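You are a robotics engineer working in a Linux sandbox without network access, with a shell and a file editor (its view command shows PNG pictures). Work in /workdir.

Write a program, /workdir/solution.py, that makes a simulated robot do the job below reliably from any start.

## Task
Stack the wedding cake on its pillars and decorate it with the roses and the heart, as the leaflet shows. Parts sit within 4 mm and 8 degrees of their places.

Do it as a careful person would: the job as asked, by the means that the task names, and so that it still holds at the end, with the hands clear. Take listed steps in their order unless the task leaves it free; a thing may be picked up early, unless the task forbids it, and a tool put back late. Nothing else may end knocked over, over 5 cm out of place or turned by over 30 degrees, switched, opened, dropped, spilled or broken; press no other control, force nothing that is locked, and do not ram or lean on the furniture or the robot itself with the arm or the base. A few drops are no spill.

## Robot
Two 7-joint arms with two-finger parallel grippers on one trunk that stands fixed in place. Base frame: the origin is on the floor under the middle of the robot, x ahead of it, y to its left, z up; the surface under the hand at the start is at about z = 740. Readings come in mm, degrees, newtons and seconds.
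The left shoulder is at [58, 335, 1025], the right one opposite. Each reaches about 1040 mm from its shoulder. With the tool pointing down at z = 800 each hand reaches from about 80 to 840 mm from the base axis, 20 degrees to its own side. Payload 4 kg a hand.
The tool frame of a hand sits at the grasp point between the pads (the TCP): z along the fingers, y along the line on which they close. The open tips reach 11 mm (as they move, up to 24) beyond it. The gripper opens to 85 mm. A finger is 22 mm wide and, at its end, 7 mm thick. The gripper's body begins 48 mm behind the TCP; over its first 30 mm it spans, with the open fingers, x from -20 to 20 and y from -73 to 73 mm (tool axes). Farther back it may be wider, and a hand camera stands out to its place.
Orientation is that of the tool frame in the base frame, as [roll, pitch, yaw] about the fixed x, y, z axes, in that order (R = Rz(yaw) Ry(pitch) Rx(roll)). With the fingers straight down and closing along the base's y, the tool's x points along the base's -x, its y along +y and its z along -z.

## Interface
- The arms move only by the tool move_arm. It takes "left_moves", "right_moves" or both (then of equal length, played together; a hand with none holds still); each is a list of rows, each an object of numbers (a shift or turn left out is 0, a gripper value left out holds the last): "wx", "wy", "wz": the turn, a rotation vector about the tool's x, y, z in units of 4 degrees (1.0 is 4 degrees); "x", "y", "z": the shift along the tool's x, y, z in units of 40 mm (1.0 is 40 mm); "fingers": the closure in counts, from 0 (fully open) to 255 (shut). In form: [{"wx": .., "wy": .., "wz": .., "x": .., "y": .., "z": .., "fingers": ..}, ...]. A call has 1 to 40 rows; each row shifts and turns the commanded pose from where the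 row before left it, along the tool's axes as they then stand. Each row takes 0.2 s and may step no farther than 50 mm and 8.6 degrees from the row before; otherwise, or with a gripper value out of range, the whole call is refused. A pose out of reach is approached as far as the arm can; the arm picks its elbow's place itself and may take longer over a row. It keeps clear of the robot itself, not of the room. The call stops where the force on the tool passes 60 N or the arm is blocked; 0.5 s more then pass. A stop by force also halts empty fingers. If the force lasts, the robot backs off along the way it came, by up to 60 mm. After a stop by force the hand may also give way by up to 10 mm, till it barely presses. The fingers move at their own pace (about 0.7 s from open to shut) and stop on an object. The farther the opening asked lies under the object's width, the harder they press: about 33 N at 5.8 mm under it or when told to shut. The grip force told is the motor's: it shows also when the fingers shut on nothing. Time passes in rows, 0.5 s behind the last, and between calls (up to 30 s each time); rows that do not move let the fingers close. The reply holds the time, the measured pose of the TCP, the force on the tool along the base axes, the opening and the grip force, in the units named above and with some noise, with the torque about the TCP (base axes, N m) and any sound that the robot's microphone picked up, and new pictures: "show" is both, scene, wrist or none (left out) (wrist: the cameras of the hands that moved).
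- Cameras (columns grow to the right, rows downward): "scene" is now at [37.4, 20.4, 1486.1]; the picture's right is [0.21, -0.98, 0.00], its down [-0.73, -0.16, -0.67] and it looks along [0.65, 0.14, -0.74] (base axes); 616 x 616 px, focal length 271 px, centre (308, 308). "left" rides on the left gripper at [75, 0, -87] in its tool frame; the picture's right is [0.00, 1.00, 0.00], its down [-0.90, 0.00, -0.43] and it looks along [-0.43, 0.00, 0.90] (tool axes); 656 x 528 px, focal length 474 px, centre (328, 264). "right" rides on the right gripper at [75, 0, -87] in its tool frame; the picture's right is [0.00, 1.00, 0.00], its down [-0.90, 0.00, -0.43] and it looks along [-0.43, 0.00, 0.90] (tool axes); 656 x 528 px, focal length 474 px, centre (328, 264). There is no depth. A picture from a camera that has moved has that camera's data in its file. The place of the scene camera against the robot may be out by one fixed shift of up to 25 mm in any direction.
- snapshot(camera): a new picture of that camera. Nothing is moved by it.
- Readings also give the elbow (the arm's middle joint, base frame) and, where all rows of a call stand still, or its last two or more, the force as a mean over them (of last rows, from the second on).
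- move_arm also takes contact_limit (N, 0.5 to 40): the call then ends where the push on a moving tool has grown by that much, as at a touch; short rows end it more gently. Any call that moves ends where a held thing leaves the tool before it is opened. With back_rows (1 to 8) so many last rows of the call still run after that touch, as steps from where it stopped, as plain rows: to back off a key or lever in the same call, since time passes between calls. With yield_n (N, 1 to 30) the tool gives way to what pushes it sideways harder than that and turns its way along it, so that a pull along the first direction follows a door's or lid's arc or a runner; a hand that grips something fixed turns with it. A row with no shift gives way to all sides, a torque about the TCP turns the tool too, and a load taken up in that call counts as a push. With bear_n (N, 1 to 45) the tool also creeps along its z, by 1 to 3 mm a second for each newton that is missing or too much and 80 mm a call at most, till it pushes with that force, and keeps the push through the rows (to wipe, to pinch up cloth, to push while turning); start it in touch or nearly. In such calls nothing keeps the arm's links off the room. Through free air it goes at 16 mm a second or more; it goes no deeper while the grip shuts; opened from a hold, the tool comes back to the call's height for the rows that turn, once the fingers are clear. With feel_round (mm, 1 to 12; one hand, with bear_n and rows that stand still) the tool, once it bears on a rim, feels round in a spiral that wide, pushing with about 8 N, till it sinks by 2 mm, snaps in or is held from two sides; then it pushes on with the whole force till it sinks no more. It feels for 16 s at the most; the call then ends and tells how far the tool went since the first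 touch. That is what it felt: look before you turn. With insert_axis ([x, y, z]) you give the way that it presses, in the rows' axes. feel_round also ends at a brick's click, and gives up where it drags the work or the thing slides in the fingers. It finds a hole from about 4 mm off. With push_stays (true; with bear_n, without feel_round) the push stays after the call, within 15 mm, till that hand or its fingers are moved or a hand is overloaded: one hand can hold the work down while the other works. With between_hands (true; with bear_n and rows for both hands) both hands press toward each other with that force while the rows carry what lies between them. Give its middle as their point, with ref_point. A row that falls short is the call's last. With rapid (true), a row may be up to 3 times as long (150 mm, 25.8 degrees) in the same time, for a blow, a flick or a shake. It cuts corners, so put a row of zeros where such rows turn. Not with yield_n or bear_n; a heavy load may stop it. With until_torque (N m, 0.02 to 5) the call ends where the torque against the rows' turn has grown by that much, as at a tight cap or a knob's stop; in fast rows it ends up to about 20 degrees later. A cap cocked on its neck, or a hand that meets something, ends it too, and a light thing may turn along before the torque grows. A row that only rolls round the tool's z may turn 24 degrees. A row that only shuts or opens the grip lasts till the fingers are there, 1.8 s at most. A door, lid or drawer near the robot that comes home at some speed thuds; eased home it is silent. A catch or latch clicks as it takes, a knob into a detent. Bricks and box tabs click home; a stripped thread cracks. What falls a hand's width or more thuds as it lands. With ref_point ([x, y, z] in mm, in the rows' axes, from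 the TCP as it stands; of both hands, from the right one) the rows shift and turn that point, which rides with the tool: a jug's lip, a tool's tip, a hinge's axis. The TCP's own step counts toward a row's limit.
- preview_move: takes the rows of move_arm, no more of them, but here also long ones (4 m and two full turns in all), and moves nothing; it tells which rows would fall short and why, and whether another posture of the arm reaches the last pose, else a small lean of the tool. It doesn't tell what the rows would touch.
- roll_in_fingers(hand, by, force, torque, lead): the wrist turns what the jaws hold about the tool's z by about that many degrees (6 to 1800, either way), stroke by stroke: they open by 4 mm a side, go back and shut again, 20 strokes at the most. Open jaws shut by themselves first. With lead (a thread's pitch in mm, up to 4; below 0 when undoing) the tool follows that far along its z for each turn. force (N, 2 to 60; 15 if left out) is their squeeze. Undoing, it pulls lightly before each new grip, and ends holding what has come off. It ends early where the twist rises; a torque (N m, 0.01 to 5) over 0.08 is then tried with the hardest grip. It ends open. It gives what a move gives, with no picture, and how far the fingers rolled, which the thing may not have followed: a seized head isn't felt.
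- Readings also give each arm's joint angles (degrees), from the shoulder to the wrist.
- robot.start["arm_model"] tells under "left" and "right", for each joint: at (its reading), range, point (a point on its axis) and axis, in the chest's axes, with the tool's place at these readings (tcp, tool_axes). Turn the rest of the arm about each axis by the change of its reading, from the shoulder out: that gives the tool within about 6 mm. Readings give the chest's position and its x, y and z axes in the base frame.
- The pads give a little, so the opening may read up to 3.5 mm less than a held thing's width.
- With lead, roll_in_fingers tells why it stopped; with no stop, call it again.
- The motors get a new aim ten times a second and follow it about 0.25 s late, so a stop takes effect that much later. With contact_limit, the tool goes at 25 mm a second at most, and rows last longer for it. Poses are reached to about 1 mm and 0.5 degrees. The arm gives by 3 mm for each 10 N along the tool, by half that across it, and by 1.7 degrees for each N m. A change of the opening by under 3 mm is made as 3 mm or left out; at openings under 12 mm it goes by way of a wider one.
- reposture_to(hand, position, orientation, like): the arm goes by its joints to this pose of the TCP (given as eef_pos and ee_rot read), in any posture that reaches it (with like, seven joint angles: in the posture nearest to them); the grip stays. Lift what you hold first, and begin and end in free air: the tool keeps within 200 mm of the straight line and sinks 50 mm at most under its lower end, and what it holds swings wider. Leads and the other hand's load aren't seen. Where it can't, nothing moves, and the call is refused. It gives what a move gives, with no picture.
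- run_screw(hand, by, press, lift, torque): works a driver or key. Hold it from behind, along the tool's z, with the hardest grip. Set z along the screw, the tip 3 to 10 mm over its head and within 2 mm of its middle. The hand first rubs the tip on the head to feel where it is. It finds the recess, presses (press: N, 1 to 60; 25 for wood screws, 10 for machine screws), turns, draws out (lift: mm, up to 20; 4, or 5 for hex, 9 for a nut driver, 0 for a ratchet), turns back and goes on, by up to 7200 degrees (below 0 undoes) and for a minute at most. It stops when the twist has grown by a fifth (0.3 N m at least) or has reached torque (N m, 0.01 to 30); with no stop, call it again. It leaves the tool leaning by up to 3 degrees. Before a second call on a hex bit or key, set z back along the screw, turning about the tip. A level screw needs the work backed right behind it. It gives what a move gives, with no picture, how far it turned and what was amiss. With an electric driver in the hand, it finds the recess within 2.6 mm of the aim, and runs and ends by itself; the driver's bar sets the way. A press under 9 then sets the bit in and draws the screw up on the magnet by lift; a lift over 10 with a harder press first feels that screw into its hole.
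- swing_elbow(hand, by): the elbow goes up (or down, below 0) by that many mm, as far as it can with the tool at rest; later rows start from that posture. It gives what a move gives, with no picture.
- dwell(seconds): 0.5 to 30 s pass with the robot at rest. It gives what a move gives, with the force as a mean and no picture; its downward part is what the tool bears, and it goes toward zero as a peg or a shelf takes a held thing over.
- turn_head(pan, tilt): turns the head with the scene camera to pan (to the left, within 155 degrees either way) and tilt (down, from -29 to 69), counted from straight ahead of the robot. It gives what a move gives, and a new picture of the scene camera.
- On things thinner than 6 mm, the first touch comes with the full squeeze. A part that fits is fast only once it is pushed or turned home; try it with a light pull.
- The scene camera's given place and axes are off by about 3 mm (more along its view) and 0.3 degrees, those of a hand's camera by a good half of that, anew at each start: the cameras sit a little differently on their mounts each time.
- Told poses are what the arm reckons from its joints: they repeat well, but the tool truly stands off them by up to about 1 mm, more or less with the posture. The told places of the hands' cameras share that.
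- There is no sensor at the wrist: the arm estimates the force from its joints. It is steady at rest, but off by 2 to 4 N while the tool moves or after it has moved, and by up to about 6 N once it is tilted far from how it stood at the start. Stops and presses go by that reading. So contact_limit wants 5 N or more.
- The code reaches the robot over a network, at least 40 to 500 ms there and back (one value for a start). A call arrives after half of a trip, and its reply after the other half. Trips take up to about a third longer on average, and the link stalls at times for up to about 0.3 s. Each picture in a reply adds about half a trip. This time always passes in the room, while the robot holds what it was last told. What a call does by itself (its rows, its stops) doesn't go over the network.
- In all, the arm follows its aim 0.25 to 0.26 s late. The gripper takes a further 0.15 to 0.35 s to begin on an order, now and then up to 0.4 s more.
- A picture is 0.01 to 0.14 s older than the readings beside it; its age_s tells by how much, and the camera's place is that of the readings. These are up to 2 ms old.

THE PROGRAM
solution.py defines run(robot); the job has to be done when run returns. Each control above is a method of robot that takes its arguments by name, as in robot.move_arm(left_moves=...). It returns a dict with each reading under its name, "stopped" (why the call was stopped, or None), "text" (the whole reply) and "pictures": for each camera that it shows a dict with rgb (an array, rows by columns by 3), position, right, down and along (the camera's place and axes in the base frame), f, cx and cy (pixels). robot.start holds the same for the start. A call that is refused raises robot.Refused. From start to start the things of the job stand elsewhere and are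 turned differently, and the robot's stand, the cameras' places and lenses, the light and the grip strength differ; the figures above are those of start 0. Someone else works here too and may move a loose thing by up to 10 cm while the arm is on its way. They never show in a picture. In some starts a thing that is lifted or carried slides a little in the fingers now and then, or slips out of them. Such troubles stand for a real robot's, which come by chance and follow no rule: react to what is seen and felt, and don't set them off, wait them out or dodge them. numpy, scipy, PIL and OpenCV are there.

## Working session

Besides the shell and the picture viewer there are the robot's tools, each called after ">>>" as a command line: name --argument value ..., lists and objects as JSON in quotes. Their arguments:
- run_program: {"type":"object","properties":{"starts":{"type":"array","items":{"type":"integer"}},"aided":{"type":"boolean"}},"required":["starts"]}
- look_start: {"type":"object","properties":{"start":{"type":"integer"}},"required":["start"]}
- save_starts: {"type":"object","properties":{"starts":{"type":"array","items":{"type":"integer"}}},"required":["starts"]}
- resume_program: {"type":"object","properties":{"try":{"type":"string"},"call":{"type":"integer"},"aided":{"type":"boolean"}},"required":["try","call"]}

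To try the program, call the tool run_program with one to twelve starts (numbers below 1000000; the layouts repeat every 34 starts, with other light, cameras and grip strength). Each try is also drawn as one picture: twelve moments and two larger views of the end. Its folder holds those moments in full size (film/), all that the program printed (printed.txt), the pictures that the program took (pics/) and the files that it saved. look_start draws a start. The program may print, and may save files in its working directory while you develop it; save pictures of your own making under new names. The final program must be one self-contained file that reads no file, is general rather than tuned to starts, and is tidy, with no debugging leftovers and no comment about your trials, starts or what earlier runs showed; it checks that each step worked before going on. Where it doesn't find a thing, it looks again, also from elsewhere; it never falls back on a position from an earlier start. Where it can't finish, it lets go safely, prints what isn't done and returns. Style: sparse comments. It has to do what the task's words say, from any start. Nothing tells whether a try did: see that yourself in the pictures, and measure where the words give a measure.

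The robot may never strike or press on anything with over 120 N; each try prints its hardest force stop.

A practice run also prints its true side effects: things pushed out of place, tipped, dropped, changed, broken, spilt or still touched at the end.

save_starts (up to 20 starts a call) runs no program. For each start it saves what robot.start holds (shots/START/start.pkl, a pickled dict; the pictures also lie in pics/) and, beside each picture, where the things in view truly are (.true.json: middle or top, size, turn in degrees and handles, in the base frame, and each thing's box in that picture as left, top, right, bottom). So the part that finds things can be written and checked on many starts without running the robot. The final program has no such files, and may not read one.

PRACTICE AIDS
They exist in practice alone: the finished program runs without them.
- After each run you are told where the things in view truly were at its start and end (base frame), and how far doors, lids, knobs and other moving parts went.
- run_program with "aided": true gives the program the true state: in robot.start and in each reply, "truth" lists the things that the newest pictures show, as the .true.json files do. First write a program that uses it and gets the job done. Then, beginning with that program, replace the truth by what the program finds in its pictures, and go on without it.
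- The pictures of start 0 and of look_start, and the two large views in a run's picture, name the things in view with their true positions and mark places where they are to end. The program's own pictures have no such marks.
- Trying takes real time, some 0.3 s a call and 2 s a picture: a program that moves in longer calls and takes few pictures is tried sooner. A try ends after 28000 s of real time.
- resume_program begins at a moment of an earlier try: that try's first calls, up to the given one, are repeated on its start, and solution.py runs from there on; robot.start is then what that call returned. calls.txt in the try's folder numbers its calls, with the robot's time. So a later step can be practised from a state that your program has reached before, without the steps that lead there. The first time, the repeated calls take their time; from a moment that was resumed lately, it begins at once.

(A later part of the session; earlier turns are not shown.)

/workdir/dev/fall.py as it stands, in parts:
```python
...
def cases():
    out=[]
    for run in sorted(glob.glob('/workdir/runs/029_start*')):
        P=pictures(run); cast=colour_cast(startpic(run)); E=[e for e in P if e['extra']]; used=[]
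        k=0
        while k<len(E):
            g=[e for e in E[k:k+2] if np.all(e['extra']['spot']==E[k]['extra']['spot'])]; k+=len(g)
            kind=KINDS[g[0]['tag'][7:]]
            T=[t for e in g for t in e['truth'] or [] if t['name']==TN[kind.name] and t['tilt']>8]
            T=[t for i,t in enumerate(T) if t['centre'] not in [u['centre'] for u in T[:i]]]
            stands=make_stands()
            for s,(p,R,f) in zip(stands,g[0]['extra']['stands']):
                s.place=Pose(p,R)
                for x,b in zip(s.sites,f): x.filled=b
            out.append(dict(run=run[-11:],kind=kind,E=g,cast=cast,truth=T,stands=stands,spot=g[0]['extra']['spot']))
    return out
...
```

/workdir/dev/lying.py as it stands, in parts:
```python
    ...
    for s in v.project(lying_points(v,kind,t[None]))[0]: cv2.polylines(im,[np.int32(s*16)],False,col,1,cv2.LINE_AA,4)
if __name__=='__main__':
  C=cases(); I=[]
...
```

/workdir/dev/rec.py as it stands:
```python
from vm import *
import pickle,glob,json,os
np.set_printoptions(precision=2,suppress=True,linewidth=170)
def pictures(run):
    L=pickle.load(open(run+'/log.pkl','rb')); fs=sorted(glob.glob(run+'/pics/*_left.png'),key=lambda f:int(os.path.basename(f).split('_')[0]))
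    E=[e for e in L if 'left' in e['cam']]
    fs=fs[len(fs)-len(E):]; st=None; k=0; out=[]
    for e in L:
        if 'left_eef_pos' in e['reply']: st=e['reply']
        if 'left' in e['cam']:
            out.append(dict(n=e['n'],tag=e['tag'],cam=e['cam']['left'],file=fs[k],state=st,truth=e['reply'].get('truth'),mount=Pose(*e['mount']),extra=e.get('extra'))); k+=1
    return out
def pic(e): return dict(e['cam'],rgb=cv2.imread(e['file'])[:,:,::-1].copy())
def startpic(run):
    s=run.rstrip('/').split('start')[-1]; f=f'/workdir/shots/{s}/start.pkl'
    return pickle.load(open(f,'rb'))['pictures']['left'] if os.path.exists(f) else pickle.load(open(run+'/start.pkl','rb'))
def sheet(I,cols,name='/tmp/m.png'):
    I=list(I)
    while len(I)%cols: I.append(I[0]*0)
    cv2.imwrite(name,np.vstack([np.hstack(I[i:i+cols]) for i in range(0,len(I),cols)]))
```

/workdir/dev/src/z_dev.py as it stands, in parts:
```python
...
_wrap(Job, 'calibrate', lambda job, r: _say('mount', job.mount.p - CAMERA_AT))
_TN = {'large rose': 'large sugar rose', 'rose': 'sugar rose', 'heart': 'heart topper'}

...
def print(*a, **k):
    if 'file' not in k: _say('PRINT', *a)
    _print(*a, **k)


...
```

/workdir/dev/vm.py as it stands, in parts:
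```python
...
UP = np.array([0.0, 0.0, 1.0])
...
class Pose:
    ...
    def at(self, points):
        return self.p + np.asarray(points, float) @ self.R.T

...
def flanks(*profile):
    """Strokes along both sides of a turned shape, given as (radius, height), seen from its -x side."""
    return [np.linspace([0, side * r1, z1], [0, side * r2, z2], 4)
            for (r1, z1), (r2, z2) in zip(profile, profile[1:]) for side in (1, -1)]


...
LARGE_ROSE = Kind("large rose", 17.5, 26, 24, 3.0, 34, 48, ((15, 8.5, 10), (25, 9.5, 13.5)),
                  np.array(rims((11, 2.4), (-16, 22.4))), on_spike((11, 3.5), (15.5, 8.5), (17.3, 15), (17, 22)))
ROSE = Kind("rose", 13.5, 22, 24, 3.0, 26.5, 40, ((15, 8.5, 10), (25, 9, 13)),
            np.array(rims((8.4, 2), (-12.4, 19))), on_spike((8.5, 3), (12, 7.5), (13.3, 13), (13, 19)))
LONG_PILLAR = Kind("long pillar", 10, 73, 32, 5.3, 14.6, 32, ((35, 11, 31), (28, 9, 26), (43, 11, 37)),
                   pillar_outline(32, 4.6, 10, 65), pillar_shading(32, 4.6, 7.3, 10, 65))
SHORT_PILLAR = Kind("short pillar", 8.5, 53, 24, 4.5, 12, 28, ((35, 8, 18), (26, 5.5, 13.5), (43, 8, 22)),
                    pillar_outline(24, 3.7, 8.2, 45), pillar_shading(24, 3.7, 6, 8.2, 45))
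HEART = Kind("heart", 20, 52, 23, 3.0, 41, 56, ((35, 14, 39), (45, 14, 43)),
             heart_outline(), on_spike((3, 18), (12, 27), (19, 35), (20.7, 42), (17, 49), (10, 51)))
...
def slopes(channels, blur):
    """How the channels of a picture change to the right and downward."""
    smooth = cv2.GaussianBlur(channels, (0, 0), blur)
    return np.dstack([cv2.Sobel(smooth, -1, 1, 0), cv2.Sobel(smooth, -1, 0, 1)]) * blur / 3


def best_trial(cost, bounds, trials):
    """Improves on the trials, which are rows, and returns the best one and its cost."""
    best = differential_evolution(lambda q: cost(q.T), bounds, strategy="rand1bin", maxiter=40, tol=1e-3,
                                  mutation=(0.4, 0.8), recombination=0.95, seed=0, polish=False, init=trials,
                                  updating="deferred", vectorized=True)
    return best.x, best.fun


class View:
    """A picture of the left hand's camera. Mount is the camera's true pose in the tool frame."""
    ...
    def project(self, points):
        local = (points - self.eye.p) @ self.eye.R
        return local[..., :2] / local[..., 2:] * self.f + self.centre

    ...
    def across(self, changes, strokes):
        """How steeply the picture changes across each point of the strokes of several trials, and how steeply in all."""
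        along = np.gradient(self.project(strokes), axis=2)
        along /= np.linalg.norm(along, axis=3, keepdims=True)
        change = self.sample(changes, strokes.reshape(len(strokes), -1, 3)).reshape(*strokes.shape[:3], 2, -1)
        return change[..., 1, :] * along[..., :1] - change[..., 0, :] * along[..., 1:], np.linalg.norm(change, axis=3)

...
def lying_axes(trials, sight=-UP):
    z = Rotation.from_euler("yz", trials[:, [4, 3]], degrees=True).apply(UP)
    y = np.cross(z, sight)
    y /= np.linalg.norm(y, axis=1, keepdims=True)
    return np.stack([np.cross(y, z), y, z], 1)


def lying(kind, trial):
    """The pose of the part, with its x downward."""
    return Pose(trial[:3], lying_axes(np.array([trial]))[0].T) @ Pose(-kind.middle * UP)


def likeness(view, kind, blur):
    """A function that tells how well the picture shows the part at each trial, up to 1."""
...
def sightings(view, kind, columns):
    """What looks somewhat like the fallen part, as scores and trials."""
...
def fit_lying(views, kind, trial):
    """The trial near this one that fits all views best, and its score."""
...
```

```bash
cd /workdir; for s in 2 5 9 14; do echo "# $s"; grep -E "DROPPED|EXAMINED|PICKED|PRINT|STOP|REFIT|cpu" runs/036_start$s/dev.txt | cut -c1-230; done
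```

```text
# 2
[c51 t59] PRINT DONE large rose
[c78 t89] PRINT DONE rose
[c95 t110] DROPPED long pillar [553.6 202.5 953.6] 9.2 None
[c95 t110] PRINT Trying again: the left hand did not get there (the held thing left the tool).
[c105 t123] PRINT DONE long pillar
[c125 t147] DROPPED short pillar [594.7 443.2 881.3] 5.5 None
[c125 t147] PRINT Trying again: the left hand did not get there (the held thing left the tool).
[c187 t215] EXAMINED short pillar [592.8  93.8 754.5 -11.3  90. ] scores [0.45, 0.45, 0.22, 0.39] None truth []
[c199 t235] EXAMINED short pillar [ 668.3   87.7  748.5 -151.1   90. ] scores [0.3, 0.26, 0.3, 0.29] None truth []
[c214 t261] EXAMINED short pillar [531.9 133.6 756.5 120.9  90. ] scores [0.23, 0.3, 0.23, 0.25] None truth []
[c229 t284] EXAMINED short pillar [617.3 529.1 748.5 106.3  90. ] scores [0.54, 0.54, 0.54, 0.54] None truth [([617.0, 522.0, 748.0], 90, -162.0)]
[c229 t284] PRINT Trying again: the short pillar is lost.
[c360 t380] EXAMINED short pillar [614.8 529.3 748.5 108.4  90. ] scores [0.51, 0.51, 0.51, 0.52] None truth [([617.0, 522.0, 748.0], 90, -162.0)]
[c375 t405] EXAMINED short pillar [588.4  94.7 754.5 -12.3  90. ] scores [0.43, 0.43, 0.25, 0.38] None truth []
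[c390 t429] EXAMINED short pillar [614.3  71.4 748.5  -5.3  90. ] scores [0.35, 0.46, 0.48, 0.3] None truth []
[c405 t452] EXAMINED short pillar [596.9  46.2 790.5  -7.   90. ] scores [0.09, 0.11, 0.2] None truth []
[c405 t452] PRINT Trying again: the short pillar is lost.
[c467 t527] EXAMINED short pillar [ 838.7  245.   748.5 -160.9   90. ] scores [0.21, 0.25, 0.26, 0.21] None truth []
[c482 t548] EXAMINED short pillar [621.7 523.8 748.5 -70.1  90. ] scores [0.54, 0.54, 0.54, 0.54] None truth [([617.0, 522.0, 748.0], 90, -162.0)]
[c488 t560] EXAMINED short pillar [694.7  -2.  790.5  79.8  90. ] scores [] None truth []
[c503 t580] EXAMINED short pillar [650.2 215.8 830.5  -5.3  90. ] scores [] None truth []
[c503 t580] PRINT FAILED short pillar the short pillar is lost
[c528 t620] REFIT heart [-2.1 -0.   0.4] pitch [-0.  -0.4 -0. ]
[c538 t637] PRINT DONE heart
[c542 t643] PRINT insert small tier 0,0
[c542 t643] cpu 81.71467865
# 5
[c44 t64] DROPPED large rose [645.9 169.6 895.5] 27.9 None
[c44 t64] PRINT Trying again: the left hand did not get there (the held thing left the tool).
[c106 t146] EXAMINED large rose [664 170 839 330  40] scores [0.72, 0.72, 0.72, 0.35] [651.5 169.7 834. ] tilt 51 head -2 truth [([655.0, 170.0, 834.0], 64, -86.0)]
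[c115 t173] PICKED crosswise True tool [-15.4   0.   13.5] w 33.7
[c118 t182] STOP stopped in row 12 (left hand): the force on the tool changed by as much as was asked; the commanded pose now l F [-0.2, 1.0, 0.7] w 33.7
[c133 t207] EXAMINED large rose [380.  450.  757.5 119.7  90. ] scores [0.29, 0.34, 0.29, 0.34] None truth [([394.0, 428.0, 752.0], 64, 37.0)]
[c133 t207] PRINT Trying again: the large rose is not yet held so that it can be set in.
[c264 t348] EXAMINED large rose [389 440 757 110  90] scores [0.29, 0.26, 0.36, 0.32] None truth [([394.0, 428.0, 752.0], 64, 37.0)]
[c264 t348] PRINT Trying again: the large rose is lost.
[c329 t442] EXAMINED large rose [391 436 757 135  40] scores [0.33, 0.33, 0.32, 0.34] None truth [([394.0, 428.0, 752.0], 64, 37.0)]
[c329 t442] PRINT FAILED large rose the large rose is lost
[c364 t502] PRINT DONE rose
[c381 t530] DROPPED long pillar [592.9 172.8 948.5] 9.2 None
[c381 t530] PRINT Trying again: the left hand did not get there (the held thing left the tool).
[c443 t618] EXAMINED long pillar [650.1 136.9 832.    7.8  90. ] scores [0.52, 0.52, 0.52, 0.52] None truth [([639.0, 136.0, 830.0], 88, -89.0)]
[c467 t674] EXAMINED long pillar [483.  -93.9 792.   87.9  90. ] scores [0.25, 0.19, 0.23] None truth []
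[c482 t702] EXAMINED long pillar [477.9 443.6 764.   81.7  90. ] scores [0.21, 0.2, 0.15] None truth []
[c497 t729] EXAMINED long pillar [ 481.1 -131.3  792.   -92.5   90. ] scores [0.21, 0.23, 0.22, 0.22] None truth []
[c497 t729] PRINT Trying again: the long pillar is lost.
[c628 t874] EXAMINED long pillar [645.2 136.9 832.    8.1  90. ] scores [0.52, 0.52, 0.52, 0.52] None truth [([639.0, 136.0, 830.0], 88, -89.0)]
[c643 t904] EXAMINED long pillar [483.2 368.5 764.  135.4  90. ] scores [0.19, 0.16, 0.08] None truth []
[c658 t930] EXAMINED long pillar [569.  339.5 764.    4.9  90. ] scores [0.24, 0.23, 0.23, 0.23] None truth []
[c673 t958] EXAMINED long pillar [500.3 347.5 764.  157.8  90. ] scores [0.22, 0.11, 0.14, 0.11] None truth []
[c673 t958] PRINT Trying again: the long pillar is lost.
[c738 t1058] EXAMINED long pillar [647.6 136.5 832.    7.2  90. ] scores [0.52, 0.52, 0.52, 0.52] None truth [([639.0, 136.0, 830.0], 88, -89.0)]
[c753 t1090] EXAMINED long pillar [ 476.9 -105.7  792.   -92.9   90. ] scores [0.24, 0.22, 0.17, 0.19] None truth []
[c768 t1120] EXAMINED long pillar [ 478.2 -128.2  792.   -92.5   90. ] scores [0.24, 0.24, 0.24, 0.22] None truth []
[c774 t1133] EXAMINED long pillar [ 630.2 -115.   792.   132.4   90. ] scores [] None truth [([659.0, -120.0, 802.0], 0, -93.0)]
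[c774 t1133] PRINT FAILED long pillar the long pillar is lost
[c809 t1198] PRINT DONE short pillar
[c836 t1248] PRINT DONE heart
[c840 t1268] PRINT insert small tier 0,0
[c840 t1268] cpu 92.74890478
# 9
[c41 t47] DROPPED large rose [556.1 193.7 930.8] 27.7 None
[c41 t47] PRINT Trying again: the left hand did not get there (the held thing left the tool).
[c91 t95] PRINT Trying again: the large rose is lost.
[c207 t166] PRINT Trying again: the large rose is lost.
[c269 t228] EXAMINED large rose [611 273 769 150  40] scores [] None truth []
[c269 t228] EXAMINED large rose [740 344 771 220  40] scores [] None truth []
[c269 t228] PRINT FAILED large rose the large rose is lost
[c304 t274] PRINT DONE rose
[c331 t311] PRINT DONE long pillar
[c348 t334] DROPPED short pillar [513.3 427.4 916.8] 5.6 None
[c348 t334] PRINT Trying again: the left hand did not get there (the held thing left the tool).
[c410 t404] EXAMINED short pillar [576.9 112.3 752.5 128.2  90. ] scores [0.21, 0.27, 0.25, 0.24] None truth []
[c422 t423] EXAMINED short pillar [647.6  80.5 752.5   0.2  90. ] scores [0.41, 0.19, 0.31, 0.33] None truth []
[c428 t435] EXAMINED short pillar [708.3  25.9 790.5 169.2  90. ] scores [0.08, 0.11] None truth []
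[c434 t443] EXAMINED short pillar [757.2  16.1 748.5 172.9  90. ] scores [] None truth []
[c434 t443] PRINT Trying again: the short pillar is lost.
[c565 t544] EXAMINED short pillar [579.3 108.8 756.5 130.1  90. ] scores [0.21, 0.2, 0.27, 0.27] None truth []
[c577 t564] EXAMINED short pillar [647.4  80.8 754.5   1.2  90. ] scores [0.38, 0.41, 0.35, 0.36] None truth []
[c592 t589] EXAMINED short pillar [582.8 380.1 762.5  -4.3  90. ] scores [0.36, 0.34, 0.18, 0.34] None truth []
[c607 t612] EXAMINED short pillar [554.9 391.3 762.5 -34.1  90. ] scores [0.3, 0.29, 0.3, 0.21] None truth []
[c607 t612] PRINT Trying again: the short pillar is lost.
[c666 t685] EXAMINED short pillar [731.7   9.3 790.5 -10.   90. ] scores [] None truth []
[c672 t692] EXAMINED short pillar [722.7 -20.9 790.5 -92.   90. ] scores [0.12] None truth []
[c678 t700] EXAMINED short pillar [691.4 -17.9 790.5  83.7  90. ] scores [] None truth []
[c693 t722] EXAMINED short pillar [584.  264.3 752.5  38.2  90. ] scores [0.18, 0.18, 0.14, 0.12] None truth []
[c693 t722] PRINT FAILED short pillar the short pillar is lost
[c718 t764] DROPPED heart [640.9 403.6 928.5] 35.6 None
[c718 t764] PRINT Trying again: the left hand did not get there (the held thing left the tool).
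[c780 t829] EXAMINED heart [668 494 744 125  70] scores [] None truth []
[c795 t852] EXAMINED heart [679 453 744 150  40] scores [0.28, 0.38, 0.38, 0.16] None truth []
[c810 t875] EXAMINED heart [685 429 744 205  40] scores [0.21, 0.21, 0.15, 0.2] None truth []
[c810 t875] PRINT Trying again: the heart is lost.
[c941 t976] EXAMINED heart [663 486 744 115  90] scores [] None truth []
[c956 t997] EXAMINED heart [681 451 744 150  40] scores [0.36, 0.37, 0.2, 0.19] None truth []
[c971 t1020] EXAMINED heart [685 429 744 205  40] scores [0.21, 0.19, 0.16, 0.2] None truth []
[c971 t1020] PRINT Trying again: the heart is lost.
[c1036 t1094] EXAMINED heart [690 449 744 255  40] scores [0.18, 0.16, 0.28, 0.19] None truth []
[c1036 t1094] PRINT FAILED heart the heart is lost
[c1044 t1113] PRINT examine heart
[c1044 t1113] cpu 106.658178043
# 14
[c41 t48] DROPPED large rose [571.6  73.3 918. ] 27.5 None
[c41 t48] PRINT Trying again: the left hand did not get there (the held thing left the tool).
[c103 t112] EXAMINED large rose [636  58 757 185  40] scores [0.41, 0.46, 0.45, 0.29] None truth [([649.0, 53.0, 765.0], 180, -1.0)]
[c103 t112] PRINT Trying again: the large rose is lost.
[c234 t215] EXAMINED large rose [640  68 757 165  40] scores [0.43, 0.45, 0.38, 0.51] None truth [([649.0, 53.0, 765.0], 180, -1.0)]
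[c249 t240] EXAMINED large rose [642  45 757  50  40] scores [0.41, 0.5, 0.49, 0.29] None truth [([649.0, 53.0, 765.0], 180, -1.0)]
[c249 t240] PRINT Trying again: the large rose is lost.
[c314 t315] EXAMINED large rose [634  58 757 185  70] scores [0.43, 0.29, 0.37, 0.48] None truth [([649.0, 53.0, 765.0], 180, -1.0)]
[c314 t315] EXAMINED large rose [655 269 769 265  40] scores [] None truth []
[c314 t315] PRINT FAILED large rose the large rose is lost
[c349 t366] PRINT DONE rose
[c362 t385] DROPPED long pillar [672.7 -39.9 928.8] 9.1 None
[c362 t385] PRINT Trying again: the left hand did not get there (the held thing left the tool).
[c412 t442] EXAMINED long pillar [ 835.2 -122.1  750.   158.7   90. ] scores [] None truth [([830.0, -122.0, 750.0], 90, -113.0)]
[c424 t458] EXAMINED long pillar [ 526.5 -114.5  792.    84.8   90. ] scores [0.15, 0.07, 0.18] None truth []
[c424 t458] EXAMINED long pillar [ 795.9 -107.1  750.   162.4   90. ] scores [] None truth [([830.0, -122.0, 750.0], 90, -113.0)]
[c424 t458] EXAMINED long pillar [718.2 -86.5 792.  -99.2  90. ] scores [] None truth [([708.0, -96.0, 802.0], 0, -97.0)]
[c424 t458] PRINT Trying again: the long pillar is lost.
[c549 t556] EXAMINED long pillar [ 822.3  538.8  750.  -132.1   90. ] scores [0.07, 0.06, 0.14] None truth []
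[c558 t571] EXAMINED long pillar [ 525.2 -152.5  792.   -97.    90. ] scores [0.18, 0.18, 0.16] None truth []
[c573 t594] EXAMINED long pillar [634.7 372.8 764.   24.5  90. ] scores [0.19, 0.21, 0.21, 0.16] None truth []
[c573 t594] EXAMINED long pillar [ 821.8 -116.   750.   -20.5   90. ] scores [] None truth [([830.0, -122.0, 750.0], 90, -113.0)]
[c573 t594] PRINT Trying again: the long pillar is lost.
[c626 t660] EXAMINED long pillar [ 833.9 -123.6  750.   157.1   90. ] scores [] None truth [([830.0, -122.0, 750.0], 90, -113.0)]
[c635 t672] EXAMINED long pillar [838.6 215.8 750.  156.1  90. ] scores [0.18, 0.21] None truth []
[c650 t696] EXAMINED long pillar [566.  138.8 756.  -78.5  90. ] scores [0.22, 0.24, 0.18, 0.22] None truth []
[c656 t707] EXAMINED long pillar [687.6 -83.  792.  -97.9  90. ] scores [] None truth [([708.0, -96.0, 802.0], 0, -97.0)]
[c656 t707] PRINT FAILED long pillar the long pillar is lost
[c691 t762] PRINT DONE short pillar
[c708 t787] DROPPED heart [634.5 368.4 930.2] 35.2 None
[c708 t787] PRINT Trying again: the left hand did not get there (the held thing left the tool).
[c758 t839] EXAMINED heart [740 358 746 345  90] scores [] None truth []
[c758 t839] PRINT Trying again: the heart is lost.
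[c874 t915] PRINT Trying again: the heart is lost.
[c924 t968] EXAMINED heart [742 354 744 325  70] scores [] None truth []
[c924 t968] PRINT FAILED heart the heart is lost
[c929 t974] PRINT examine heart
[c929 t974] cpu 75.484025344
```

```bash
cd /workdir/dev; cat > ex.py <<'E'
from rec import *
KINDS={k.name:k for k in (LARGE_ROSE,ROSE,LONG_PILLAR,SHORT_PILLAR,HEART)}
TN={'large rose':'large sugar rose','rose':'sugar rose','long pillar':'long pillar','short pillar':'short pillar','heart':'heart topper'}
def exams(pattern):
    out=[]
    for run in sorted(glob.glob('/workdir/runs/'+pattern)):
        last=None
        for e in pictures(run):
            t=e['extra'] and e['extra'].get('trial')
            if t is None: continue
            if last is None or not np.array_equal(last,t): out.append(dict(run=run[-11:],n=e['n'],kind=KINDS[e['tag'][8:]],trial=t,E=[],columns=e['extra']['columns'],truth=[]))
            last=t; c=out[-1]; c['E'].append(e)
            c['truth']=c['truth'] or [u for u in e['truth'] if u['name']==TN[c['kind'].name] and np.linalg.norm(u['centre']-t[:3])<45 and u['tilt']>5]
    return out
def views(c): return [View(pic(e),e['mount'],e['extra']['cast']) for e in c['E']]
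def draw(im,v,kind,t,col=(0,255,0)):
    P=t[:3]+(kind.profile-kind.middle*UP)@lying_axes(t[None],-UP if kind is HEART else t[None,:3]-v.eye.p)[0]
    for s in v.project(P): cv2.polylines(im,[np.int32(s*16)],False,col,1,cv2.LINE_AA,4)
def crop(e,v,p,size=260,out=300,kind=None,t=None,text=''):
    im=cv2.imread(e['file'])
    if t is not None: draw(im,v,kind,t)
    im=cv2.resize(cv2.getRectSubPix(im,(size,size),tuple(map(float,v.project(np.array(p,float))))),(out,out)); cv2.putText(im,text,(3,18),0,.55,(0,255,255),2); return im
if __name__=='__main__':
    I=[]; seen=[]
    for c in exams('036*'):
        if not c['truth'] or c['truth'][0]['centre'] in seen: continue
        seen.append(c['truth'][0]['centre']); V=views(c); k=c['kind']
        S=sorted([(s,t) for v in V for s,t in sightings(v,k,c['columns']) if np.linalg.norm(t[:3]-c['trial'][:3])<30],key=lambda o:-o[0])
        s,t=max((fit_lying(V,k,t) for _,t in S[:4]),key=lambda o:o[0],default=(0,c['trial']))
        row=[crop(e,v,t[:3],kind=k,t=t,text='%.2f'%likeness(v,k,1.2)(t[None])[0]) for e,v in zip(c['E'],V)]
        I+=(row+[row[0]*0]*4)[:4]; print(c['run'],c['n'],k.name,t,c['truth'][0]['centre'],c['truth'][0]['tilt'])
    sheet(I,4)
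E
python3 ex.py
```

```text
036_start14 94 large rose [643.64  51.22 754.43  11.34  57.23] [649.0, 53.0, 765.0] 180
/036_start2 220 short pillar [616.96 523.83 749.01 108.91 100.95] [617.0, 522.0, 748.0] 90
/036_start5 97 large rose [661.27 169.32 841.88  -2.02  51.07] [655.0, 170.0, 834.0] 64
/036_start5 124 large rose [393.48 434.18 745.76 132.45  22.05] [394.0, 428.0, 752.0] 64
/036_start5 434 long pillar [647.33 137.65 819.33   8.98 107.5 ] [639.0, 136.0, 830.0] 88
```

View /tmp/m.png

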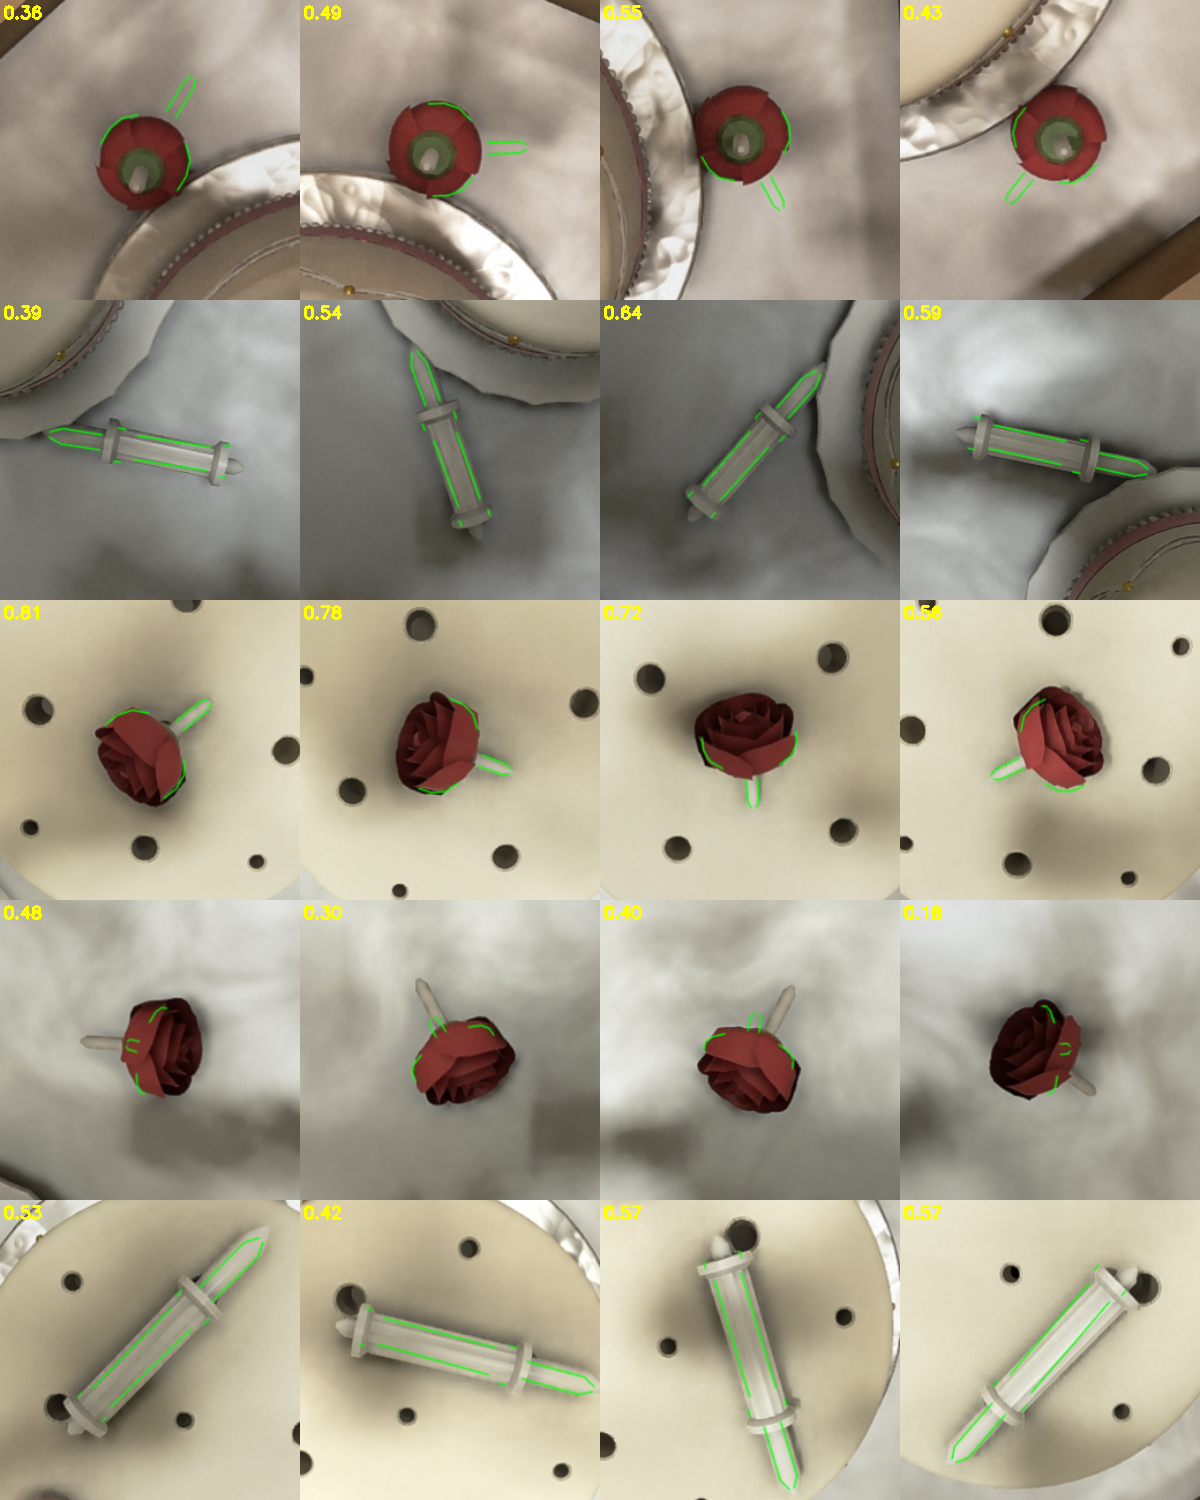

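```bash
cd /workdir; for d in runs/0[12]*_start* runs/03[0-5]_start*; do if [ -f $d/printed.txt ]; then x=$(grep -iE "left the|lost|slid" $d/printed.txt | head -3 | cut -c1-140 | tr '\n' '|'); [ -n "$x" ] && echo "$d $x"; fi; done; ls runs | awk -F_ '{print $1}' | uniq -c | tr '\n' ' '; for d in runs/02[2-5]_start12 runs/02[2-5]_start18; do echo; python3 dev/summ.py $d | grep -vE "upd|MOVED|mount|cpu|ribbon" | head -14 | cut -c1-200; done
```

```text
runs/011_start0 grip left 117 w 47.2 1.2 F [0.5, 1.2, -1.3] stopped in row 1 (left hand): the held thing left the tool; the commanded pose is now the measur|
runs/025_start12 Trying again: the left hand did not get there (stopped in row 7 (left hand): the held thing left the tool; the commanded pose is now the mea|Trying again: the long pillar is lost.|Trying again: the long pillar is lost.|
runs/025_start18 Trying again: the heart is lost.|Trying again: the heart is lost.|Trying again: the heart is lost.|
runs/025_start42 Trying again: the left hand did not get there (stopped in row 29 (left hand): the held thing left the tool; the commanded pose is now the me|
runs/031_start53 stopped in row 7 (left hand): the held thing left the tool; the commanded pose is now the measured one [1.1, -1.8, 0.7]|
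runs/032_start53 stopped in row 1 (left hand): the held thing left the tool; the commanded pose is now the measured one [1.1, -1.8, 0.9]|
runs/035_start53 Trying again: the left hand did not get there (stopped in row 5 (left hand): the held thing left the tool; the commanded pose is now the mea|Trying again: the heart is lost.|Trying again: the heart is lost.|
      1 002       1 003       1 004       1 005       1 006       1 007       1 008       1 009       1 010       1 011       1 012       1 013       1 014       1 015       1 016       1 017       1 018       4 019       8 020      12 021       4 022       3 023       4 024       6 025       1 026       4 027       8 028       6 029       4 030       1 031       1 032       1 033       1 034       1 035       4 036 
# runs/022_start12
  SLIDE insert bottom tier 70,0 [-0.1  1.5 32.2] | [c76 t81]    hand sugar rose [ 1.9  0.3 31.7] tilt 0 yaw -131.0 at [633.0, 191.0, 900.0] w 26.6 23.4
  SLIDE insert bottom tier 70,0 [-0.1  1.5 32.2] | [c79 t83]    hand sugar rose [ 1.9  1.1 32. ] tilt 0 yaw -131.0 at [722.0, 185.0, 865.0] w 26.6 23.6
   push_middle | [c283 t339] PRINT Trying again: the middle tier is not where it was.
   push_middle | [c303 t364] PRINT Trying again: the middle tier is not where it was.
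   push_middle | [c323 t388] PRINT Trying again: the middle tier is not where it was.
   push_middle | [c343 t412] PRINT Trying again: the middle tier is not where it was.
   push_middle | [c363 t436] PRINT Trying again: the middle tier is not where it was.
   push_middle | [c383 t459] PRINT Trying again: the middle tier is not where it was.
   push_middle | [c403 t483] PRINT Stopped: the middle tier is not where it was. Not done: the middle tier, the short pillars, the small tier, the heart.
   push_middle | [c407 t489] PRINT push_middle

# runs/023_start12
   take large rose | [c61 t62] PRINT Trying again: the fingers did not close on the large rose.
   take large rose | [c75 t80] PRINT Trying again: the fingers did not close on the large rose.
   take large rose | [c89 t99] PRINT Trying again: the fingers did not close on the large rose.
   take large rose | [c103 t118] PRINT Trying again: the fingers did not close on the large rose.
   take large rose | [c117 t137] PRINT Trying again: the fingers did not close on the large rose.
   take large rose | [c131 t156] PRINT Trying again: the fingers did not close on the large rose.
   take large rose | [c145 t175] PRINT Stopped: the fingers did not close on the large rose. Not done: the large rose, the small roses, the long pillars, the middle tier, 
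   take large rose | [c149 t182] PRINT take large rose

# runs/024_start12
  SLIDE insert bottom tier 0,-70 [ 0.5  1.6 33.2] | [c93 t105]    hand sugar rose [ 2.3  0.2 32.5] tilt 0 yaw -147.0 at [570.0, 129.0, 901.0] w 25.9 21.5
  SLIDE insert bottom tier 0,-70 [ 0.5  1.6 33.2] | [c96 t107]    hand sugar rose [ 2.   0.6 32.4] tilt 1 yaw -147.0 at [659.0, 110.0, 865.0] w 25.9 21.4
   push_middle | [c283 t351] preview: left hand would fall short: row 1 (row 1: joint 4 at its end (1 is at the shoulder); short by 148.0 mm and 16.0 degrees; no clear
   push_middle | [c284 t351] preview: left hand would fall short: row 2 (row 2: joint 4 at its end (1 is at the shoulder); short by 135.0 mm and 18.0 degrees; no clear
   push_middle | [c285 t351] preview: left hand would fall short: row 2 (row 2: joint 4 at its end (1 is at the shoulder); short by 114.0 mm and 21.0 degrees; no clear
   push_middle | [c286 t351] preview: left hand would fall short: row 2 (row 2: joint 4 at its end (1 is at the shoulder); short by 82.0 mm and 26.0 degrees; no clear 
   push_middle | [c287 t351] preview: left hand would fall short: row 2, 3 (row 2: joint 4 at its end (1 is at the shoulder); short by 104.0 mm and 20.0 degrees; no cl
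   push_middle | [c288 t351] preview: left hand would fall short: row 2, 3 (row 2: joint 4 at its end (1 is at the shoulder); short by 124.0 mm and 17.0 degrees; no cl
   push_middle | [c292 t358] preview: left hand would fall short: row 1 (row 1: joint 4 at its end (1 is at the shoulder); short by 109.0 mm and 20.0 degrees; no clear
   push_middle | [c293 t358] preview: left hand would fall short: row 1, 2 (row 1: joint 4 at its end (1 is at the shoulder); short by 87.0 mm and 17.0 degrees; no cle
   push_middle | [c294 t358] preview: left hand would fall short: row 1, 2 (row 1: joint 4 at its end (1 is at the shoulder); short by 60.0 mm and 14.0 degrees; no cle
   push_middle | [c295 t358] preview: left hand would fall short: row 2 (row 2: joint 4 at its end (1 is at the shoulder); short by 107.0 mm and 21.0 degrees; no clear
   push_middle | [c296 t358] preview: left hand would fall short: row 1, 2 (row 1: joint 4 at its end (1 is at the shoulder); short by 30.0 mm and 8.0 degrees; no clea

# runs/025_start12
  SLIDE insert bottom tier 0,70 [-0.2  0.6 32.6] | [c119 t133]    hand sugar rose [ 1.5  1.3 32.1] tilt 0 yaw -137.0 at [557.0, 249.0, 900.0] w 26.3 22.0
   insert bottom tier -36,36 | [c248 t300] STOP stopped in row 7 (left hand): the held thing left the tool; the commanded pose is now the measured one F [0.1, -2.7, -0.1] w 9.2
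   insert bottom tier -36,36 | [c248 t300] SOUND heard thud
   insert bottom tier -36,36 | [c248 t300] PRINT Trying again: the left hand did not get there (stopped in row 7 (left hand): the held thing left the tool; the commanded pose is now
   trace bottom tier -36,36 | [c270 t324] PRINT Trying again: the long pillar is lost.
   trace bottom tier -36,36 | [c292 t348] PRINT Trying again: the long pillar is lost.
   trace bottom tier -36,36 | [c314 t371] PRINT Trying again: the long pillar is lost.
   trace bottom tier -36,36 | [c336 t395] PRINT Trying again: the long pillar is lost.
   trace bottom tier -36,36 | [c358 t419] PRINT Trying again: the long pillar is lost.
   trace bottom tier -36,36 | [c380 t443] PRINT Stopped: the long pillar is lost. Not done: the long pillars, the middle tier, the short pillars, the small tier, the heart.
   trace bottom tier -36,36 | [c384 t452] PRINT trace bottom tier -36,36

# runs/022_start18
    | [c57 t58] PRINT Trying again: the small tier is not to be seen.
   push_middle | [c335 t393] PRINT Trying again: the middle tier is not where it was.
   push_middle | [c355 t418] PRINT Trying again: the middle tier is not where it was.
   push_middle | [c375 t441] PRINT Trying again: the middle tier is not where it was.
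   push_middle | [c395 t465] PRINT Trying again: the middle tier is not where it was.
   push_middle | [c415 t488] PRINT Trying again: the middle tier is not where it was.
   push_middle | [c435 t511] PRINT Trying again: the middle tier is not where it was.
   push_middle | [c455 t534] PRINT Stopped: the middle tier is not where it was. Not done: the middle tier, the short pillars, the small tier, the heart.
   push_middle | [c459 t541] PRINT push_middle

# runs/023_start18
   carry_middle | [c333 t396] preview: left hand would fall short: row 1 (row 1: joint 1, 6 at its end (1 is at the shoulder); short by 105.0 mm and 36.0 degrees; anoth
   carry_middle | [c334 t396] preview: left hand would fall short: row 1, 2 (row 1: joint 1, 6 at its end (1 is at the shoulder); short by 97.0 mm and 37.0 degrees; ano
   carry_middle | [c335 t396] preview: left hand would fall short: row 1, 2 (row 1: joint 1, 6 at its end (1 is at the shoulder); short by 88.0 mm and 40.0 degrees; ano
   carry_middle | [c336 t396] preview: left hand would fall short: row 1, 2 (row 1: joint 1, 6 at its end (1 is at the shoulder); short by 79.0 mm and 45.0 degrees; ano
   carry_middle | [c337 t396] preview: left hand would fall short: row 1, 2 (row 1: joint 1, 6 at its end (1 is at the shoulder); short by 73.0 mm and 52.0 degrees; ano
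   carry_middle | [c338 t396] preview: left hand would fall short: row 2, 3 (row 2: joint 1, 6 at its end (1 is at the shoulder); short by 73.0 mm and 34.0 degrees; ano
   carry_middle | [c338 t396] PRINT Trying again: there is no free way for the left hand.
   carry_middle | [c339 t396] preview: left hand would fall short: row 1 (row 1: joint 3, 7 at its end (1 is at the shoulder); short by 6.0 mm and 2.0 degrees; another 
   carry_middle | [c340 t396] preview: left hand would fall short: row 2 (row 2: joint 3, 7 at its end (1 is at the shoulder); short by 21.0 mm and 1.0 degrees; another
   carry_middle | [c341 t396] preview: left hand would fall short: row 1, 2 (row 1: joint 3, 7 at its end (1 is at the shoulder); short by 5.0 mm and 2.0 degrees; anoth
   carry_middle | [c342 t396] preview: left hand would fall short: row 2 (row 2: joint 3, 7 at its end (1 is at the shoulder); short by 24.0 mm and 1.0 degrees; another
   carry_middle | [c343 t396] preview: left hand would fall short: row 2 (row 2: joint 3, 7 at its end (1 is at the shoulder); short by 29.0 mm and 1.0 degrees; another
   carry_middle | [c344 t396] preview: left hand would fall short: row 1, 2 (row 1: joint 3, 7 at its end (1 is at the shoulder); short by 5.0 mm and 2.0 degrees; anoth

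# runs/024_start18
   push_middle | [c289 t357] preview: left hand would fall short: row 1 (row 1: joint 4 at its end (1 is at the shoulder); short by 177.0 mm and 18.0 degrees; no clear
   push_middle | [c290 t357] preview: left hand would fall short: row 2 (row 2: joint 4 at its end (1 is at the shoulder); short by 163.0 mm and 20.0 degrees; no clear
   push_middle | [c291 t357] preview: left hand would fall short: row 2 (row 2: joint 4 at its end (1 is at the shoulder); short by 143.0 mm and 24.0 degrees; no clear
   push_middle | [c292 t357] preview: left hand would fall short: row 2 (row 2: joint 4 at its end (1 is at the shoulder); short by 112.0 mm and 28.0 degrees; no clear
   push_middle | [c293 t357] preview: left hand would fall short: row 2, 3 (row 2: joint 4 at its end (1 is at the shoulder); short by 153.0 mm and 19.0 degrees; no cl
   push_middle | [c294 t357] preview: left hand would fall short: row 2, 3 (row 2: joint 4, 7 at its end (1 is at the shoulder); short by 132.0 mm and 22.0 degrees; no
   push_middle | [c298 t363] preview: left hand would fall short: row 1 (row 1: joint 4, 7 at its end (1 is at the shoulder); short by 123.0 mm and 21.0 degrees; no cl
   push_middle | [c299 t363] preview: left hand would fall short: row 1, 2 (row 1: joint 4, 7 at its end (1 is at the shoulder); short by 100.0 mm and 19.0 degrees; no
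   push_middle | [c300 t363] preview: left hand would fall short: row 1, 2 (row 1: joint 4 at its end (1 is at the shoulder); short by 72.0 mm and 15.0 degrees; no cle
   push_middle | [c301 t363] preview: left hand would fall short: row 2 (row 2: joint 4 at its end (1 is at the shoulder); short by 114.0 mm and 22.0 degrees; no clear
   push_middle | [c302 t363] preview: left hand would fall short: row 2, 3 (row 2: joint 4 at its end (1 is at the shoulder); short by 90.0 mm and 20.0 degrees; no cle
   push_middle | [c303 t363] preview: left hand would fall short: row 1, 2 (row 1: joint 4 at its end (1 is at the shoulder); short by 33.0 mm and 8.0 degrees; no clea
   push_middle | [c307 t365] preview: left hand would fall short: row 1 (row 1: joint 4, 7 at its end (1 is at the shoulder); short by 124.0 mm and 21.0 degrees; no cl

# runs/025_start18
  TILT [c337 t418]    hand middle cake tier [-0.2 14.9 50.2] tilt 4 yaw -104.0 at [387.0, 393.0, 941.0] w 85.1 0.7
  TILT [c340 t428]    hand middle cake tier [-2.2 14.4 51.1] tilt 5 yaw -83.0 at [608.0, 190.0, 940.0] w 85.1 0.2
   insert small tier 0,0 | [c518 t672] REFIT heart [-3.  -0.   1.6] pitch [-0.  -1.6 -0. ]
   insert small tier 0,0 | [c524 t681] STOP stopped in row 4 (left hand): touch F [-1.3, 0.7, 2.0] w 4
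   insert small tier 0,0 | [c528 t684] REFIT heart [20.1 -0.   3.5] pitch [-0.  18.9  0. ]
   insert small tier 0,0 | [c531 t687] REFIT heart [-16.6  -0.    2. ] pitch [  0.  -15.3  -0. ]
   insert small tier 0,0 | [c534 t689] REFIT heart [-29.   0.   8.] pitch [  0.  -23.7  -0. ]
   insert small tier 0,0 | [c534 t689] PRINT Trying again: the heart does not go into its hole.
   insert small tier 0,0 | [c541 t701] REFIT heart [2.9 0.  0.2] pitch [-0.   1.9 -0. ]
   insert small tier 0,0 | [c544 t704] REFIT heart [ 2.1 -0.   0.2] pitch [-0.   1.9  0. ]
   insert small tier 0,0 | [c547 t706] REFIT heart [-10.7   0.    0.3] pitch [ 0.  -8.2  0. ]
   insert small tier 0,0 | [c550 t708] REFIT heart [11.8 -0.   1.3] pitch [ 0.  10.2  0. ]
   insert small tier 0,0 | [c559 t721] PRINT Trying again: the heart is not seen in its hole.
```

```bash
cd /workdir/dev; cat > t20.py <<'E'
from ex import *
import vm,sys,time
def pil(k,shaft,top): return np.array([*k.outline,*flanks((shaft,8),(shaft,top/2),(shaft,top-8))])
PRO={LONG_PILLAR:pil(LONG_PILLAR,7.3,65),SHORT_PILLAR:pil(SHORT_PILLAR,6,45),ROSE:ROSE.profile,LARGE_ROSE:LARGE_ROSE.profile,HEART:HEART.profile}
K0=0.08
def like(view,kind,blur):
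    ch=slopes(np.dstack([view.light,view.yellow+view.red]),blur)
    def score(T):
        axes=lying_axes(T,-UP if kind is HEART else T[:,:3]-view.eye.p)
        e=np.linalg.norm(view.across(ch,T[:,None,None,:3]+(PRO[kind]-kind.middle*UP)@axes[:,None])[0].mean(2),axis=2)
        return (e/(e+K0)).mean(1)
    return score
def fit(V,kind,trial,stages=((2.5,[8,8,8,15,25]),(0.8,[2,2,2,4,6]))):
    ch=np.random.default_rng(0)
    for blur,span in stages:
        S=[like(v,kind,blur) for v in V]
        trial,cost=best_trial(lambda q:-np.mean([s(q) for s in S],axis=0),np.c_[trial-span,trial+span],trial+ch.normal(0,.35,(100,5))*span)
    return -cost,trial
if __name__=='__main__':
    I=[]; seen=[]
    for c in exams('036*'):
        if c['truth'] and c['truth'][0]['centre'] in seen: continue
        V=views(c); k=c['kind']
        if len(V)<2: continue
        S=sorted([(s,t) for v in V for s,t in sightings(v,k,c['columns']) if np.linalg.norm(t[:3]-c['trial'][:3])<30],key=lambda o:-o[0])
        R=[fit(V,k,t) for t in [c['trial']]+[t for _,t in S[:3]]]
        s,t=max(R,key=lambda o:o[0])
        if c['truth']:
            seen.append(c['truth'][0]['centre']); pro=k.profile; k.profile=PRO[k]
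            row=[crop(e,v,t[:3],kind=k,t=t,text='%.2f'%like(v,k,.8)(t[None])[0]) for e,v in zip(c['E'],V)]; k.profile=pro
            I+=(row+[row[0]*0]*4)[:4]; print(c['run'],c['n'],k.name,[round(float(r[0]),2) for r in R],lying(k,t).at([0,0,(k.height-k.spike)/2]),t[3:],c['truth'][0]['centre'],c['truth'][0]['tilt'])
        else: print('   false',k.name,len(V),'%.2f'%s)
    sheet(I,4)
E
time python3 t20.py
```

```text
036_start14 94 large rose [0.59, 0.61, 0.55, 0.55] [642.43  67.52 739.46] [296.08  43.79] [649.0, 53.0, 765.0] 180
   false long pillar 4 0.38
   false long pillar 2 0.25
   false long pillar 3 0.38
   false long pillar 4 0.32
   false long pillar 2 0.39
   false long pillar 4 0.38
   false long pillar 2 0.24
   false short pillar 4 0.45
   false short pillar 4 0.36
   false short pillar 4 0.45
/036_start2 220 short pillar [0.58, 0.58, 0.58, 0.58] [617.59 521.18 750.59] [107.6   90.67] [617.0, 522.0, 748.0] 90
   false short pillar 4 0.46
   false short pillar 4 0.45
   false short pillar 4 0.35
   false short pillar 2 0.47
   false short pillar 2 0.26
   false short pillar 4 0.51
/036_start5 97 large rose [0.59, 0.67, 0.67, 0.67] [652.05 170.04 834.35] [359.01  51.26] [655.0, 170.0, 834.0] 64
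/036_start5 124 large rose [0.6, 0.71, 0.68, 0.62] [382.43 442.92 744.01] [306.66  17.48] [394.0, 428.0, 752.0] 64
/036_start5 434 long pillar [0.59, 0.59, 0.59, 0.59] [639.09 135.48 829.58] [ 7.72 86.74] [639.0, 136.0, 830.0] 88
   false long pillar 4 0.38
   false long pillar 4 0.25
   false long pillar 4 0.38
   false long pillar 4 0.25
   false long pillar 4 0.32
   false long pillar 4 0.25
   false long pillar 4 0.40
   false long pillar 4 0.40
   false long pillar 2 0.29
   false large rose 4 0.46
   false short pillar 4 0.37
   false short pillar 4 0.41
   false short pillar 2 0.34
   false short pillar 2 0.21
   false short pillar 4 0.37
   false short pillar 4 0.41
   false short pillar 4 0.30
   false short pillar 4 0.29
   false short pillar 2 0.21
   false short pillar 2 0.38
   false short pillar 2 0.26
   false short pillar 4 0.34
   false heart 4 0.30
   false heart 4 0.50
   false heart 4 0.51
   false heart 4 0.37
   false heart 4 0.45
   false heart 4 0.51
   false heart 4 0.57
real	3m40.335s
user	3m30.390s
sys	0m1.330s
```

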